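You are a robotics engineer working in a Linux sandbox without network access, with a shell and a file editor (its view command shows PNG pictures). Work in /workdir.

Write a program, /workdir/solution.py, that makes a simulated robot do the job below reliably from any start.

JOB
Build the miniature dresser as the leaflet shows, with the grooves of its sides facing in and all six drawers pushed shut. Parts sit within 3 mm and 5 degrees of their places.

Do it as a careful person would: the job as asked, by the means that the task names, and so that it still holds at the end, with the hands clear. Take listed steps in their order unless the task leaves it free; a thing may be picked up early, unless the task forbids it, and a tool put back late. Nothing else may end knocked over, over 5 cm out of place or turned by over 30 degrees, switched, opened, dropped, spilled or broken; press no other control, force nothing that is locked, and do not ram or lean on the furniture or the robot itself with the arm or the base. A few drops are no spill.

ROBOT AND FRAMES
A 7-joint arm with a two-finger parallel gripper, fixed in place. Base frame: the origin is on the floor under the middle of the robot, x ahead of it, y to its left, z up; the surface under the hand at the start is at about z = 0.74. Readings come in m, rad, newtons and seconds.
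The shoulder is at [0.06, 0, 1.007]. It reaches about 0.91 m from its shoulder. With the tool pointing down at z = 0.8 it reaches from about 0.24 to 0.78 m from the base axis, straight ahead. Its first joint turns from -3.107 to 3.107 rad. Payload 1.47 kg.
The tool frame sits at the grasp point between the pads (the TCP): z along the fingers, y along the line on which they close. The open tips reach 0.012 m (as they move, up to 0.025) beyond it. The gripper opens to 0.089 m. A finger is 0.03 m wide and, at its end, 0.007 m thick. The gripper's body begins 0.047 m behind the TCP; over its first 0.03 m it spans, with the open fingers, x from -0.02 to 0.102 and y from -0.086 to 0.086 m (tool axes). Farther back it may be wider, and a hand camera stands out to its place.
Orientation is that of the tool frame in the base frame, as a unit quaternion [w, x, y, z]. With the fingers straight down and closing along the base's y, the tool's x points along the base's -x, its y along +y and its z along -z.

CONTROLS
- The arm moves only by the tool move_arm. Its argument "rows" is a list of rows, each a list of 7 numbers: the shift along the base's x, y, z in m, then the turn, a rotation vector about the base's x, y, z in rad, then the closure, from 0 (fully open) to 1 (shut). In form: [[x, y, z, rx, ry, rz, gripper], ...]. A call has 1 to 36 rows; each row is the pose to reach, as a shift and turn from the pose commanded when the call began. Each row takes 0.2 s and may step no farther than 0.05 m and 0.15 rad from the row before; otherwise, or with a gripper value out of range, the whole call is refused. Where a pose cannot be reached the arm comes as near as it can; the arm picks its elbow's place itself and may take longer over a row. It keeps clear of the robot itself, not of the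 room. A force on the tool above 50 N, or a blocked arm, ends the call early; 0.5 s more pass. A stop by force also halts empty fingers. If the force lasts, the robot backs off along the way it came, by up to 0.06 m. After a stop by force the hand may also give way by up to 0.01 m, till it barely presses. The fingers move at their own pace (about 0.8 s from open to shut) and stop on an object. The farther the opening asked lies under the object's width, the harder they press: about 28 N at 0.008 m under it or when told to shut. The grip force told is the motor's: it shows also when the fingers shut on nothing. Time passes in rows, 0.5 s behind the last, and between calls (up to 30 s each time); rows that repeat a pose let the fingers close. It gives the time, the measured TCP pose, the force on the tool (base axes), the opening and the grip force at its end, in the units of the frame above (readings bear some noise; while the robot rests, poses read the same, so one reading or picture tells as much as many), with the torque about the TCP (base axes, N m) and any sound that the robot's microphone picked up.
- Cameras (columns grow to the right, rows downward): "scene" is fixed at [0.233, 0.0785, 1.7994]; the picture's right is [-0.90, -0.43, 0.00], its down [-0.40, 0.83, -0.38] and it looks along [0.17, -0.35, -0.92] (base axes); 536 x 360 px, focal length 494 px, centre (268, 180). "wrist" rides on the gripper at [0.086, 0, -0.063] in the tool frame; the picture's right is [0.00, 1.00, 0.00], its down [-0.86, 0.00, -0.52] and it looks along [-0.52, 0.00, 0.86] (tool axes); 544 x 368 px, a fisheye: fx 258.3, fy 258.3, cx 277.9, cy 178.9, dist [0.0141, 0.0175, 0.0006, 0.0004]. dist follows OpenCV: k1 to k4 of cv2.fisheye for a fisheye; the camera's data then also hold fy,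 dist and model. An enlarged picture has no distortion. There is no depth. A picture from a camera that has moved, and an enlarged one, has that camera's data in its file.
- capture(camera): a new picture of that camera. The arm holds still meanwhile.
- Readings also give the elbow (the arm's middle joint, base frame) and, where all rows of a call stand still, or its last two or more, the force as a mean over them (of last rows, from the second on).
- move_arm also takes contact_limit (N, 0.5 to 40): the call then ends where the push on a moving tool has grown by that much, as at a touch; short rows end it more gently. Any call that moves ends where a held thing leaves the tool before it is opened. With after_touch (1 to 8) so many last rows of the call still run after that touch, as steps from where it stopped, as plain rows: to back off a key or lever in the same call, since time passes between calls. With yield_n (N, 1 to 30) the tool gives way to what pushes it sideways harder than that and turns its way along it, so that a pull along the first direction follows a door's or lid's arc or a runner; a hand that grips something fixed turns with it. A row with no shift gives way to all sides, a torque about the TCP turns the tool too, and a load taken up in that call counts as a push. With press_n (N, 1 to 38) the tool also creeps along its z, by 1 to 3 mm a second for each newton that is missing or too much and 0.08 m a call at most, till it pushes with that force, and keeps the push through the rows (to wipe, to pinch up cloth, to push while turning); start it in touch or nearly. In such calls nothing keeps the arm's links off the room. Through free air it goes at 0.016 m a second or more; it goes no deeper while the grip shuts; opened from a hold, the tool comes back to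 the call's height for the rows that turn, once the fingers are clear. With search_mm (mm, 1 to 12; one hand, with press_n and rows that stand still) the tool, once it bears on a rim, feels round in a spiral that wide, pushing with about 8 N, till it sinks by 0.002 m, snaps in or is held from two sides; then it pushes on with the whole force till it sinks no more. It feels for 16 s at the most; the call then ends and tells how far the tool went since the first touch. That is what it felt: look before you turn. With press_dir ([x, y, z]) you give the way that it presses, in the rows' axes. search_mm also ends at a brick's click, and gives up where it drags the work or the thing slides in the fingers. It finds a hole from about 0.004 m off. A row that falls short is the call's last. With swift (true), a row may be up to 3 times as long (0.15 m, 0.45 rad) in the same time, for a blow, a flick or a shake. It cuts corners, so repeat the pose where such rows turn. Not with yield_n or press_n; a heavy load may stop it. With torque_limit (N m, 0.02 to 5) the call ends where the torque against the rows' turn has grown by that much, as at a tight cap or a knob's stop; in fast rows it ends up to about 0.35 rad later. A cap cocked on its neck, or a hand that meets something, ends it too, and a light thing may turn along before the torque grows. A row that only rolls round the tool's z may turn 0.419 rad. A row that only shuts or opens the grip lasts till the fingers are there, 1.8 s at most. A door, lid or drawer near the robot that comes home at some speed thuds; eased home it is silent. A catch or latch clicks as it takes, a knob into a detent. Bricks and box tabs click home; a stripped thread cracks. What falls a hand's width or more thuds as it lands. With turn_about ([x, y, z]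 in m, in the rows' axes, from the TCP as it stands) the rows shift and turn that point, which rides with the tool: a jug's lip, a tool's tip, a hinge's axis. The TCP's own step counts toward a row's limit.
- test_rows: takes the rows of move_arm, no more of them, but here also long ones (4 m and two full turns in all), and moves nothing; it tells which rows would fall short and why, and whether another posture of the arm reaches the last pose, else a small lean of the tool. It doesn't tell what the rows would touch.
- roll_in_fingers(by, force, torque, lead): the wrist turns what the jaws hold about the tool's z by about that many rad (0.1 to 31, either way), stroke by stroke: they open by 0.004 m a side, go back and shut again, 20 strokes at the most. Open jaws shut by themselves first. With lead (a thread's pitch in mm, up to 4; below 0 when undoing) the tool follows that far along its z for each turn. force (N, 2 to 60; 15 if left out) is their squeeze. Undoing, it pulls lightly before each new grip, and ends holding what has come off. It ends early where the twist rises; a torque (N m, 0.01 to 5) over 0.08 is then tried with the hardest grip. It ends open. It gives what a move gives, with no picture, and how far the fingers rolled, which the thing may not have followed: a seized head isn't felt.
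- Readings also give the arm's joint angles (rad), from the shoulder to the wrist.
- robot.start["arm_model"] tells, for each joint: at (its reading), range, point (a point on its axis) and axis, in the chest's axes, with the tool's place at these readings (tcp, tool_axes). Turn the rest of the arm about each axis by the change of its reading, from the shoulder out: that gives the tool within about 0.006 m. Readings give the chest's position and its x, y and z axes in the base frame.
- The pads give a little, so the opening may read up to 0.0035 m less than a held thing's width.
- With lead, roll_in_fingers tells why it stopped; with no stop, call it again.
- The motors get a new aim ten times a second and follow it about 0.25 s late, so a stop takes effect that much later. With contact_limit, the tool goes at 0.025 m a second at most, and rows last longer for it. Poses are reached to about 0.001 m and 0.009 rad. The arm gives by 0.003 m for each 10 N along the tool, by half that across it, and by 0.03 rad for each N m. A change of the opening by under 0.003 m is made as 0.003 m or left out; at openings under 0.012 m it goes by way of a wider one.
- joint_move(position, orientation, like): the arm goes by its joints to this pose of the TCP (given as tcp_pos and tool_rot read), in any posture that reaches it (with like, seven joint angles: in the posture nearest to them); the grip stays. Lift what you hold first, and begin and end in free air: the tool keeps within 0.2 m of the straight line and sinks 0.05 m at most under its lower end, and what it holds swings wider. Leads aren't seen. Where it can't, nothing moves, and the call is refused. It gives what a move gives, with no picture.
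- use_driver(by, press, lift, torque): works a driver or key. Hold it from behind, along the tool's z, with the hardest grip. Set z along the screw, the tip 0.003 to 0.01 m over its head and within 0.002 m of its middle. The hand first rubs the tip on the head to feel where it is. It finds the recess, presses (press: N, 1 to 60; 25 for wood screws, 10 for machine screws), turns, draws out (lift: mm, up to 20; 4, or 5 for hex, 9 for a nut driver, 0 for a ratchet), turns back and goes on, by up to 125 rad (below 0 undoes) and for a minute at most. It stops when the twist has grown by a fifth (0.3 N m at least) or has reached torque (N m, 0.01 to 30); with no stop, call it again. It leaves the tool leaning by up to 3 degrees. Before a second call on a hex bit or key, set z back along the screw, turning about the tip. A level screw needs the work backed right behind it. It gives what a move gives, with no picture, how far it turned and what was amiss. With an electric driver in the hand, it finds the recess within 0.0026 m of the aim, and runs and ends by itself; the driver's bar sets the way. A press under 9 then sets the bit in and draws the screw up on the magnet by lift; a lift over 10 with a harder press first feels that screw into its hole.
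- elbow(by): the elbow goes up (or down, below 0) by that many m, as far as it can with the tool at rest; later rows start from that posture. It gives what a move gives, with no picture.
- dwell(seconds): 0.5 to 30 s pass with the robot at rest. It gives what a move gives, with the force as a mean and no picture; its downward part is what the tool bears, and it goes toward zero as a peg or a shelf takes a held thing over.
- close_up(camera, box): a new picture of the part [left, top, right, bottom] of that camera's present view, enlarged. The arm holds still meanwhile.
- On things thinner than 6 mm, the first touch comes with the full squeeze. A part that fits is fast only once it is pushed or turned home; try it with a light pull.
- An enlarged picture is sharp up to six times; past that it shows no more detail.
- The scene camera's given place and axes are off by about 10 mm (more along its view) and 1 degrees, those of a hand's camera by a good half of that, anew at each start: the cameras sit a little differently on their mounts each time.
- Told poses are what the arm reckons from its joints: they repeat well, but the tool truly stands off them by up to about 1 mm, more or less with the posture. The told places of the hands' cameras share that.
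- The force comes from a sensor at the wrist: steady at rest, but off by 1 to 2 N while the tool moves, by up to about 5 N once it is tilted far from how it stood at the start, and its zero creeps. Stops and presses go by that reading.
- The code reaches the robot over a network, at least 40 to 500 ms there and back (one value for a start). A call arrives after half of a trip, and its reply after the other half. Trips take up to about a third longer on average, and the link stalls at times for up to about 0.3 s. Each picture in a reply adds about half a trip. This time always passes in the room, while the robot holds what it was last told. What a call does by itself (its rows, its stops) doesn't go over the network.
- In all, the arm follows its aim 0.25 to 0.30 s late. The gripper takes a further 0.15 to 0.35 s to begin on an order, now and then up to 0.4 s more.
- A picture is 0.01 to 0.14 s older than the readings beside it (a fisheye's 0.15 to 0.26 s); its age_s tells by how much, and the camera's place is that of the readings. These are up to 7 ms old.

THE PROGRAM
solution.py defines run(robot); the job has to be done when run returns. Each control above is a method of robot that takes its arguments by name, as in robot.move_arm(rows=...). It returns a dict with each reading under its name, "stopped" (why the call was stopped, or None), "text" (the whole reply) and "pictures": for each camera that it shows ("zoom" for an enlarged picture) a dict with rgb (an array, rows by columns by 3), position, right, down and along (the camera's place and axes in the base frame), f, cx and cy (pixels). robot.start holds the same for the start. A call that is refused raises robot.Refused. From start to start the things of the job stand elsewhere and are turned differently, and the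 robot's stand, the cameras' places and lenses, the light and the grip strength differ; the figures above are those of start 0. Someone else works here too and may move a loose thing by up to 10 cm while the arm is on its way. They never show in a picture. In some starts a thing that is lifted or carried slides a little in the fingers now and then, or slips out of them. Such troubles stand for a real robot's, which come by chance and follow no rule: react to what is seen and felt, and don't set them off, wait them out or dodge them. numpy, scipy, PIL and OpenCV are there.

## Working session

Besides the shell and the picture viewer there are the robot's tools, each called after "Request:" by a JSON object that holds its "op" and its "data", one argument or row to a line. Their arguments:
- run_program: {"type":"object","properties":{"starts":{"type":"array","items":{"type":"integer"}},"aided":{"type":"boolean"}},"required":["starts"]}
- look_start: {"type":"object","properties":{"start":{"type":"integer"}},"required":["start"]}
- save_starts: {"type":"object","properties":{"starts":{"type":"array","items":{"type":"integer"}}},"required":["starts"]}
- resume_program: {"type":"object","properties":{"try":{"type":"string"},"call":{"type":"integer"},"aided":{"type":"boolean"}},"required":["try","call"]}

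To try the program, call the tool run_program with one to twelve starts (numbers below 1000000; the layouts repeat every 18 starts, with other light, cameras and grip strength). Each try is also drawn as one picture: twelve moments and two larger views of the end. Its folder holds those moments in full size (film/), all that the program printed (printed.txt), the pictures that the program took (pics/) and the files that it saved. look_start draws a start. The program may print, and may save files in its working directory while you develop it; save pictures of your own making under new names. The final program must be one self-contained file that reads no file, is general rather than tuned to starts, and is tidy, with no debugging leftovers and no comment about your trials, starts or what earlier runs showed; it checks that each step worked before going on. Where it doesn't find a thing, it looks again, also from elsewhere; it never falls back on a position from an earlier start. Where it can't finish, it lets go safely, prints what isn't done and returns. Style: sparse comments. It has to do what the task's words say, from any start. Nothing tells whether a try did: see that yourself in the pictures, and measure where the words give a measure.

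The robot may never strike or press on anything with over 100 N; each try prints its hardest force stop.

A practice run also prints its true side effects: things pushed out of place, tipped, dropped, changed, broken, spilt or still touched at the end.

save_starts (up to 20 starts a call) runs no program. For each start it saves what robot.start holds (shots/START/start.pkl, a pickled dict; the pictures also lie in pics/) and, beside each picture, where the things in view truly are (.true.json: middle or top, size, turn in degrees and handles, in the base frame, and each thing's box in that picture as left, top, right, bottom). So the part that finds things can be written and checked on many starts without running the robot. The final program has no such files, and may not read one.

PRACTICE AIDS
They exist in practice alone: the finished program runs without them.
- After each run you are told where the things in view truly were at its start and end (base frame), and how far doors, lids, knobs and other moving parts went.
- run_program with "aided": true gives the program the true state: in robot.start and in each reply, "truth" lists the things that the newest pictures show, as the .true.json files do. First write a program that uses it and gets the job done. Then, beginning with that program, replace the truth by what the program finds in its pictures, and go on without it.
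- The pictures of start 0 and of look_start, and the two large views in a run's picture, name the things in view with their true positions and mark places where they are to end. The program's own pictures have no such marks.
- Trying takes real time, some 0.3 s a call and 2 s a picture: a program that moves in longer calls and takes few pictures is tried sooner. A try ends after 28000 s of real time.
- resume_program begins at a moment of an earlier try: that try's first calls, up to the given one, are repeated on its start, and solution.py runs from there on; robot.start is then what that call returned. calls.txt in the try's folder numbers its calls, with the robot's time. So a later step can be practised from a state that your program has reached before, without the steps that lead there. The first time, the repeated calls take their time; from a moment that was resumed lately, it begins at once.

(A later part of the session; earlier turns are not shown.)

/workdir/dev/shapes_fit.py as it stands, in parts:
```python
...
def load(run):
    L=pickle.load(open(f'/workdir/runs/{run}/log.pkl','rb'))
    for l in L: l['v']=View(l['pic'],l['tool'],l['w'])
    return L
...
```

View /workdir/tmp/m.png

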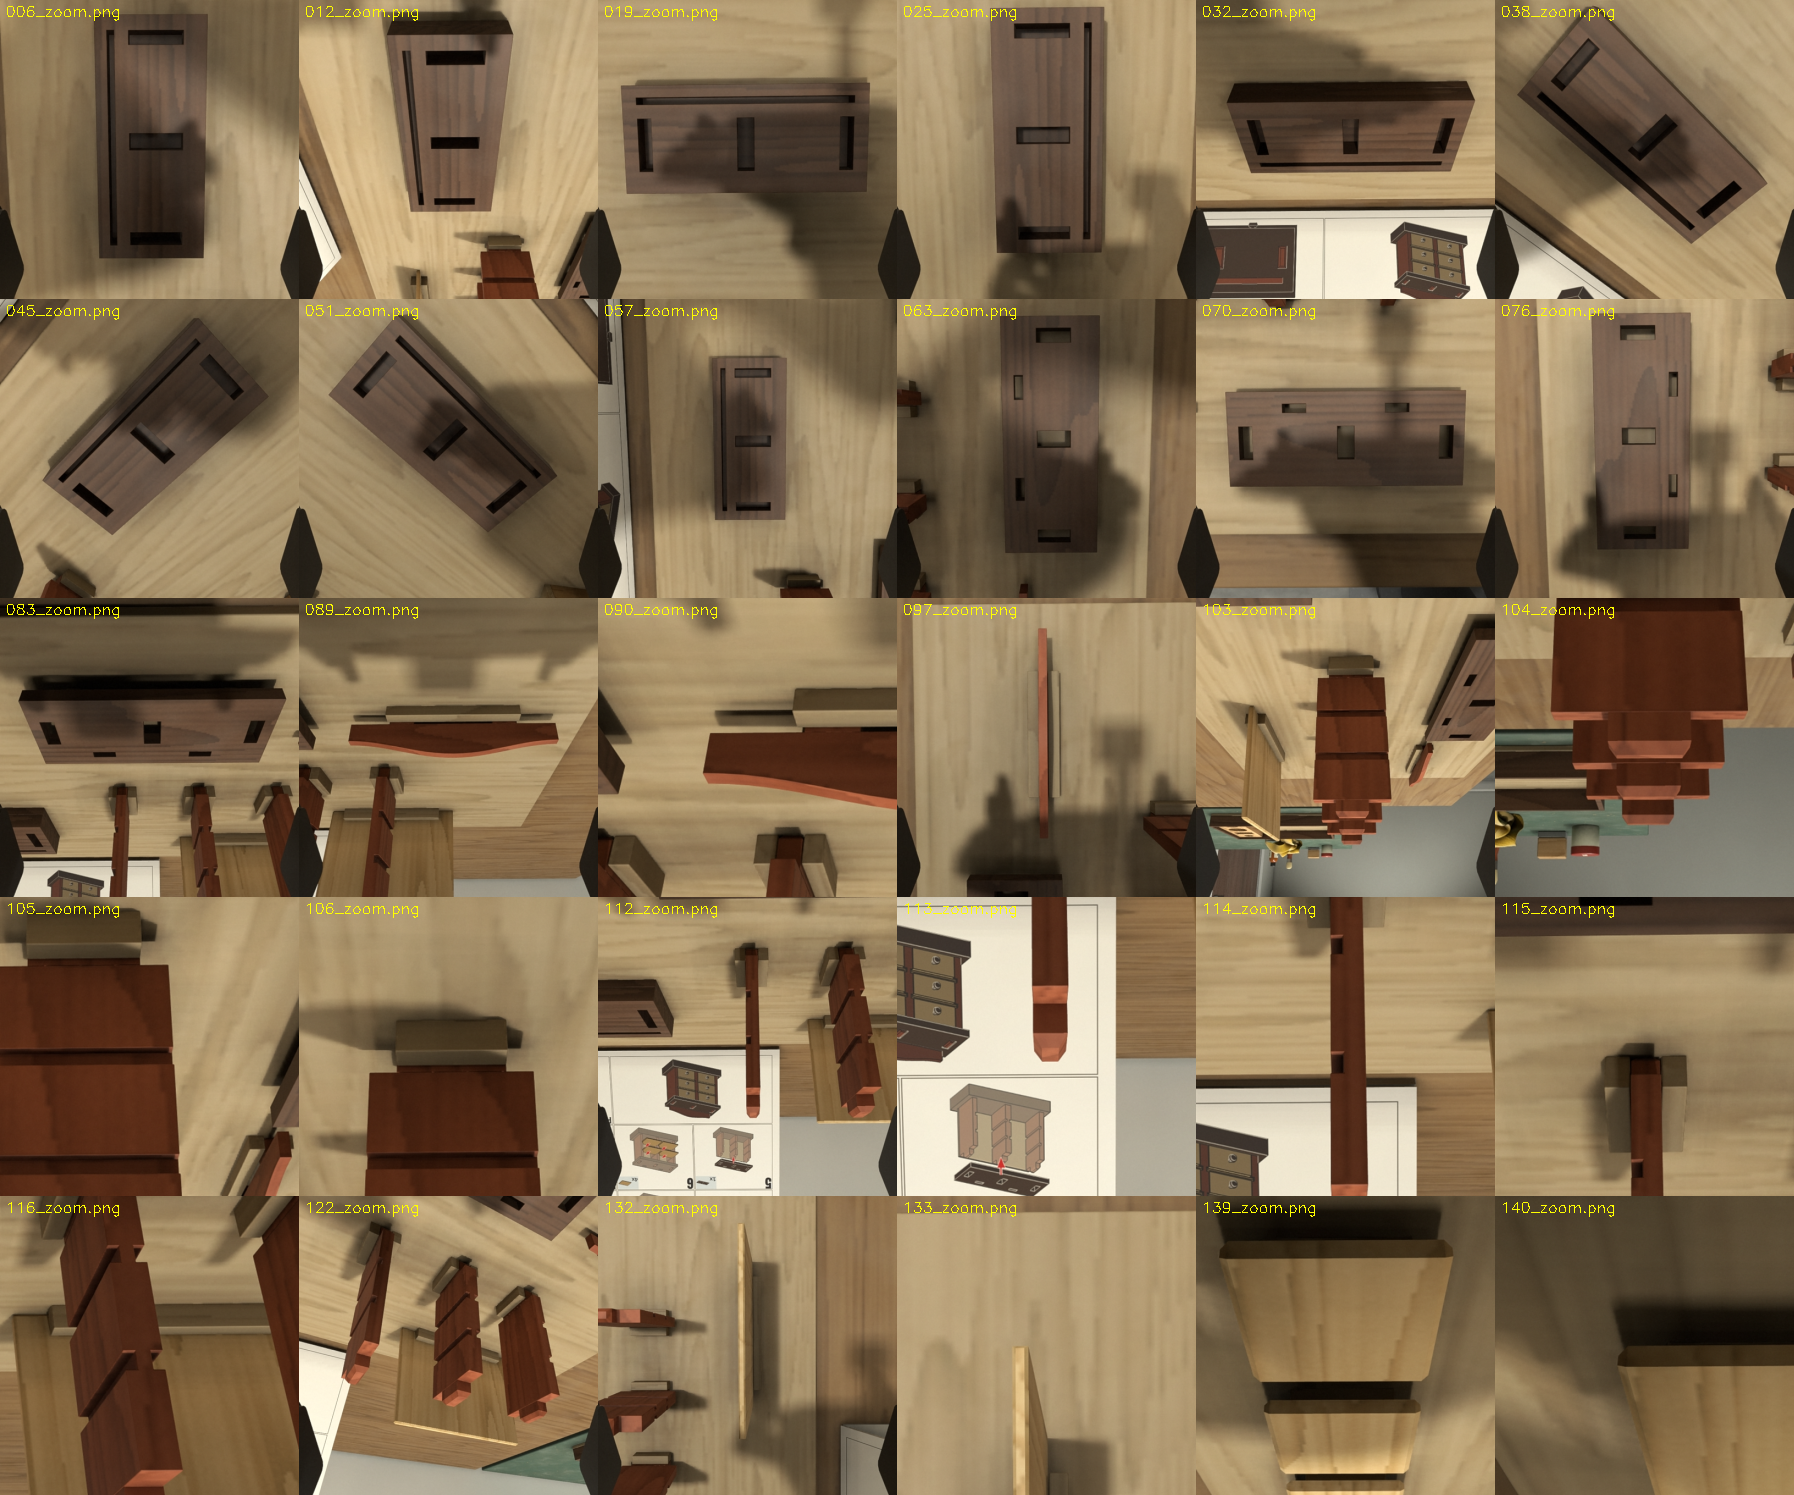

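```bash
cd /workdir; cat tmp/fit2.py; cat dev/exp3.py; python3 - <<'E'
import pickle,json
s=pickle.load(open('shots/0/start.pkl','rb'))
print(s.keys()); print(s['text'][:1500]); print(s['arm_model']['range'])
print(json.load(open('shots/0/pics/000_scene.true.json'))['things'][0])
E
tail -30 runs/006_start14/printed.txt; head -20 runs/006_start14/calls.txt | cut -c1-250
```

```text
exec(open('dev/shapes_fit.py').read())
runs=[('006_start14',frame(pos=(0.168,0.486,0.749))@turn('z',-45)),('004_start13',frame(pos=(0.312,0.225,0.749))@turn('z',-90))]
Ls=[load(r[0]) for r in runs]; Ds=[np.load(f'tmp/D{k}.npy') for k in (0,1)]
Ds[0][2]=-0.001
def init(k,idx,sh,P,cov=(),sg=(2,2,2,1,1,1.5)):
    items=[]
    for i in idx:
        v=Ls[k][i]['v']; C=inv(v.mounted(twist(Ds[k])))@runs[k][1]; S=C@P; cv=[(s,C@p) for s,p in cov]
        f=Fit([(v,sh,lambda d:S@twist(d),cv)],spread(*sg)); items.append([v,S@twist(f.d),cv]); print(i,f.d*1000,round(f.support,2))
    return items
which=sys.argv[1]
if which=='side':
    side0=[8,48,92,11,32,10,20,1.5,3,30.5,62,4.6,3]
    hold=Shape([box((4.3,10.3),pm(32),(0,9)),box((-10.3,-4.3),pm(32),(0,9))])
    P=shift(25,103,11); cov=[(hold,shift(25,103,0))]
    it=init(0,[16,17,18,19,20,21,22,25],Shape(*side(side0)),P,cov)+init(1,[13,14,15,16,19],Shape(*side(side0)),P,cov)
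    ps=np.ones(13); ps[1]=1e-3
    p,ims=shapefit(side,side0,it,ps,8); mont(ims[:8],4,'tmp/m.png',.9)
if which=='drawer':
    t=[t for t in Ls[0][37]['truth'] if 'mini' in t['name'] and abs(t['centre'][0]-.242)<.002][0]
    P=inv(runs[0][1])@frame(pos=t['centre'])@turn('z',t['yaw'])@shift(0,4,-13)
    it=init(0,range(32,38),Shape(*drawer(drawer0)),P)+init(1,[22,23],Shape(*drawer(drawer0)),shift(425,103,0))
    ps=np.ones(12); ps[0]=1e-3
    p,ims=shapefit(drawer,drawer0,it,ps,8)
    for v,S,_ in it[:6]: print((inv(P)@inv(runs[0][1])@v.mounted(twist(Ds[0]))@S)[:3,3]*1000)
    it=init(0,range(28,32),Shape(*shelf(shelf0)),shift(310,-2,11))
    ps=np.ones(6); ps[1]=1e-3
    p,ims2=shapefit(shelf,shelf0,it,ps,8); mont(ims+ims2,4,'tmp/m.png',.8)
if which=='rail':
    P=shift(-160,18,9); rail0[3]=31
    hold=Shape([box(pm(80),(2.8,8.8),(0,7)),box(pm(80),(-8.8,-2.8),(0,7))]); cov=[(hold,shift(-160,18,0))]
    it=init(0,[13,14,15],Shape(*rail(rail0)),P,cov)
    ps=np.ones(12); ps[0]=1e-3
    p,ims=shapefit(rail,rail0,it,ps,8)
    P=shift(-95,193,0)@turn('x',3)
    it=init(0,[26,27,16,25],Shape(*back(back0)),P)+init(1,[13,16,19],Shape(*back(back0)),P)
    ps=np.ones(5); ps[0]=1e-3
    p,ims2=shapefit(back,back0,it,ps,8); mont(ims+ims2[:5],4,'tmp/m.png',.8)
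def run(robot):
    a=Arm(robot); K=kit(robot); ch=Chain(robot.start)
    def view(tag,t,d,yaw,tilt,zs=(2.5,),extra=()):
        M=K@look_pose(t,d,yaw,tilt)
        hi=M.copy(); hi[2,3]=max(M[2,3],0.97)
        c=a.cmd.copy(); c[2,3]=max(c[2,3],0.97); a.go(c)
        if not ch.ik(M) or jm(a,ch,hi) is None: return
        r=a.go(M); a.last=robot.dwell(seconds=0.5)
        for z in zs: p=a.shot(zbox(z) if z>1 else None,tag=tag)
        for P,z in extra:
            C=pose(a.last)@T(np.array([[0,-.856,-.517],[1,0,0],[0,-.517,.856]]),CAMP+[-.008,-.002,0])
            q=(np.linalg.inv(C)@K@np.r_[P,1])[:3]; th=np.arctan2(np.hypot(*q[:2]),q[2]); uv=258.3*th*q[:2]/np.hypot(*q[:2])+[278,179]
            try: a.shot(zbox(z,uv),tag=tag+'_d')
            except robot.Refused as e: print(e)
    B=(0.175,0.155,0.019)
    for yaw,tilt,d in [(90,-25,.2),(90,10,.22),(180,-25,.2),(270,-25,.2),(0,15,.22),(45,-10,.2),(135,-10,.22),(225,-10,.22),(90,-25,.3)]:
        view('base',B,d,yaw,tilt)
    for yaw,tilt in [(90,-25),(180,-25),(270,-25),(0,20)]: view('top',(0,0,0.018),0.2,yaw,tilt)
    view('rail',(-0.16,0.018,0.015),0.2,0,28,(2.5,),[((-0.11,0.018,0.012),6)])
    view('rail',(-0.16,0.018,0.015),0.2,-90,20,(2.5,),[((-0.22,0.018,0.012),6)])
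    view('rail',(-0.16,0.018,0.015),0.2,-90,-30,(2.5,))
    view('side',(0.025,0.103,0.06),0.22,90,35,(2.5,),[((0.025,0.103,0.11),6),((0.025,0.085,0.04),6),((0.025,0.103,0.005),6)])
    view('side',(0.025,0.103,0.06),0.22,0,35,(2.5,),[((0.025,0.103,0.11),6),((0.025,0.08,0.07),6),((0.025,0.08,0.005),6),((-0.04,0.08,0.07),6)])
    view('side',(-0.04,0.103,0.06),0.24,30,25,(2.5,))
    view('side',(-0.105,0.103,0.06),0.22,-90,35,(2.5,),[((-0.105,0.103,0.11),6)])
    view('side',(-0.04,0.103,0.113),0.18,90,-30,(2.5,),[((-0.04,0.103,0.11),6)])
    view('back',(-0.095,0.19,0.06),0.22,-90,30,(2.5,),[((-0.16,0.19,0.1),6),((-0.16,0.19,0.0),6)])
    view('back',(-0.095,0.19,0.06),0.25,-130,10,(2.5,),[((-0.16,0.19,0.1),6),((-0.16,0.19,0.0),6)])
    view('back',(-0.095,0.19,0.1),0.2,-90,-30,(2.5,),[((-0.16,0.19,0.1),6)])
    view('shelf',(0.31,0,0.011),0.17,-90,30,(5,),[((0.282,-0.022,0.011),6)])
    view('shelf',(0.31,0,0.011),0.17,0,30,(5,))
    view('shelf',(0.31,0,0.011),0.17,90,-30,(5,))
    D=[t for t in robot.start['truth'] if 'mini' in t['name']]; Ki=np.linalg.inv(K)
    d=min(D,key=lambda t:np.linalg.norm((Ki@np.r_[t['centre'],1])[:2]-[.17,-.02])); p=(Ki@np.r_[d['centre'],1])[:3]; y=d['yaw']+45
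    for yaw,tilt in [(0,25),(90,30),(180,30),(270,30),(135,20),(90,-30)]: view('drawer',p,0.18,y+yaw,tilt,(5,))
    view('leaf',(0.175,0.33,0.1),0.35,0,0,(1,))
    view('leaf',(0.175,0.33,0.1),0.35,60,0,(1,))
    view('leaf',(0.175,0.33,0.1),0.35,-60,0,(1,))
    a.save()
dict_keys(['stopped', 'text', 'clock', 'tcp_pos', 'tool_rot', 'wrist_force', 'ft_torque', 'gripper_width', 'gripper_force', 'joint angles', 'elbow', 'chest position', 'chest axes', 'pictures', 'arm_model'])
clock: 0.0
tcp_pos: [0.1248, -0.4876, 1.0886]
tool_rot: [0.0, 0.0, 1.0, 0.0]
wrist_force: [0.0, 0.0, 0.0]
ft_torque: [0.0, 0.0, 0.0]
gripper_width: 0.0889
gripper_force: 0.1
joint angles: [-1.438, 0.049, 0.0, 1.635, 0.0, 1.457, 1.703]
elbow: [0.069, -0.0658, 1.2971]
chest position: [0.0, -0.0, 1.0071]
chest axes: [[1.0, -0.0002, 0.0], [0.0002, 1.0, 0.0], [0.0, 0.0, 1.0]]
[[-3.05433, 3.05433], [-2.02458, 2.05949], [-3.05433, 3.05433], [-0.05236, 3.15905], [-3.05433, 3.05433], [-1.65806, 3.10669], [-3.05433, 3.05433]]
{'name': 'dresser side', 'centre': [0.506, -0.152, 0.805], 'size': [0.008, 0.048, 0.113], 'yaw': -135.0, 'tilt': 0, 'foot_top_z': [0.749, 0.862], 'box': [197, 198, 212, 233]}
jm [ 1.26  0.53 -0.14  1.34 -0.34  1.43  1.99] [1.25, 0.532, -0.133, 1.34, -0.346, 1.436, 1.988] [-0.2621  0.159  -0.2   ] dt 5.9 None
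jm [0.76 0.36 0.04 1.58 0.17 1.21 1.52] [0.763, 0.36, 0.04, 1.573, 0.171, 1.215, 1.522] [-0.3501  0.547   0.3   ] dt 1.6 None
jm [ 0.97  0.02  0.    2.17 -0.15  0.53  0.3 ] [0.853, 0.019, 0.115, 2.173, -0.152, 0.525, 0.298] [ 0.2379 -0.0747 -0.4   ] dt 2.6 None
jm [ 0.62  0.37  0.13  1.6   0.41  1.22 -1.76] [0.593, 0.375, 0.169, 1.595, 0.398, 1.22, -1.752] [-0.0284 -0.6747  0.3   ] dt 3.3 None
jm [ 0.98  0.01  0.    2.11 -0.07  0.77 -2.9 ] [0.878, 0.007, 0.101, 2.107, -0.073, 0.771, -2.904] [ 0.1367  0.1241 -0.2   ] dt 2.3 None
jm [ 1.    0.53 -0.02  1.3  -0.09  1.47  2.57] [1.012, 0.529, -0.037, 1.293, -0.08, 1.468, 2.564] [0.1548 0.3891 0.    ] dt 7.2 None
jm [ 1.02  0.31 -0.03  1.66 -0.15  1.08  1.05] [0.953, 0.316, 0.04, 1.655, -0.18, 1.086, 1.068] [-0.2022 -0.2579  0.3   ] dt 2.8 None
jm [ 0.9   0.29  0.02  1.71  0.12  1.01 -0.71] [0.833, 0.288, 0.093, 1.709, 0.094, 1.009, -0.696] [ 0.1548 -0.1148  0.    ] dt 3.2 None
jm [ 1.24  0.51 -0.14  1.36 -0.35  1.43  1.98] [1.232, 0.513, -0.129, 1.361, -0.353, 1.428, 1.979] [-0.314   0.1108  0.3546] dt 4.1 None
jm [ 1.61  0.39 -0.07  1.52 -0.29  1.54  2.37] [1.58, 0.384, -0.04, 1.529, -0.297, 1.532, 2.384] [-0.6168 -0.2832 -0.1   ] dt 1.7 None
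jm [ 1.37 -0.2   0.1   2.37 -0.41  0.67  0.97] [1.422, -0.197, 0.051, 2.367, -0.433, 0.674, 0.986] [-0.8168 -0.4168 -0.4   ] dt 2.6 None
jm [ 1.18 -0.06 -0.03  2.18  0.51  0.93 -1.5 ] [1.285, -0.059, -0.141, 2.173, 0.506, 0.935, -1.501] [0.5168 0.2832 0.7   ] dt 3.8 None
jm [ 1.42 -0.23  0.07  2.37 -0.3   0.76 -2.24] [1.361, -0.232, 0.129, 2.368, -0.288, 0.752, -2.243] [ 0.0293 -0.0707  0.5   ] dt 2.8 None
jm [ 1.83  0.14 -0.08  1.97 -0.55  0.82 -1.83] [1.765, 0.145, -0.003, 1.967, -0.559, 0.822, -1.822] [ 0.1914  0.6173 -0.3   ] dt 1.5 None
no ik [0.0299 0.6496 0.97  ]
jm [ 1.28  0.19  0.12  1.92  0.57  0.8  -1.32] [1.265, 0.195, 0.129, 1.92, 0.578, 0.803, -1.326] [ 0.01   -0.3658 -0.1   ] dt 2.3 None
jm [0.73 0.21 0.12 1.87 0.66 1.12 1.31] [0.78, 0.213, 0.061, 1.864, 0.67, 1.127, 1.312] [ 0.3953 -0.0593  0.2   ] dt 4.2 None
jm [ 1.16 -0.2   0.2   2.43 -0.67  0.47 -2.02] [1.119, -0.195, 0.241, 2.431, -0.658, 0.461, -2.028] [ 0.2854  0.4407 -0.4   ] dt 4.8 None
jm [ 2.17 -0.18 -0.84  2.32 -0.27  0.51 -2.93] [2.108, -0.164, -0.782, 2.325, -0.239, 0.503, -2.96] [ 0.265   0.2665 -0.4   ] dt 2.1 None
jm [ 0.97  0.65  0.24  1.25  0.39  1.09 -1.36] [0.955, 0.661, 0.267, 1.241, 0.367, 1.091, -1.349] [ 0.8257  0.2738 -0.1   ] dt 3.0 None
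jm [ 1.01 -0.08  0.04  2.17 -0.53  1.25 -1.09] [0.972, -0.082, 0.068, 2.169, -0.531, 1.244, -1.093] [ 0.6295 -0.3295  0.3   ] dt 2.2 None
jm [ 0.69 -0.66 -0.04  2.81  0.1   0.47  2.93] [0.661, -0.656, -0.007, 2.812, 0.129, 0.469, 2.915] [ 0.2295 -0.3643  0.2   ] dt 5.5 None
jm [ 1.   -0.08  0.04  2.17 -0.53  1.24  2.04] [0.962, -0.082, 0.073, 2.171, -0.534, 1.241, 2.042] [0.2147 0.6853 0.4   ] dt 2.1 None
jm [ 1.07 -0.89  0.06  2.88 -0.08  0.73 -2.85] [1.086, -0.892, 0.044, 2.883, -0.11, 0.724, -2.826] [-0.1449  0.2882 -0.3   ] dt 6.5 None
jm [ 0.72 -0.29 -0.1   2.38  0.51  1.24  1.11] [0.653, -0.291, -0.045, 2.379, 0.522, 1.246, 1.093] [ 0.0306 -0.2974 -0.1   ] dt 5.4 None
jm [ 0.99  0.26 -0.    1.7   0.06  1.71  0.11] [0.967, 0.255, 0.026, 1.698, 0.056, 1.705, 0.113] [-0.3026  0.4306 -0.2   ] dt 2.2 None
jm [ 1.41 -0.11  0.03  2.17 -0.44  1.39 -0.85] [1.342, -0.106, 0.098, 2.173, -0.431, 1.391, -0.86] [0.6694 0.1974 0.3   ] dt 2.2 None
jm [ 0.84 -0.07 -0.01  2.1   0.24  1.38  0.67] [0.906, -0.068, -0.077, 2.093, 0.232, 1.389, 0.674] [ 0.4584 -0.0932  0.3   ] dt 2.9 None
jm [ 1.38 -0.13  0.04  2.2  -0.45  1.38  2.27] [1.318, -0.131, 0.096, 2.201, -0.44, 1.375, 2.267] [ 0.502  -0.1425  0.4   ] dt 2.8 None
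1 1.1 s move_arm
2 7.0 s joint_move
3 8.6 s move_arm
4 10.0 s dwell
5 10.3 s close_up
6 12.1 s move_arm
7 13.7 s joint_move
8 15.3 s move_arm
9 16.6 s dwell
10 16.9 s close_up
11 18.8 s move_arm
12 21.4 s joint_move
13 23.0 s move_arm
14 24.3 s dwell
15 24.6 s close_up
16 26.4 s move_arm
17 29.7 s joint_move
18 31.3 s move_arm
19 32.7 s dwell
20 32.9 s close_up
```

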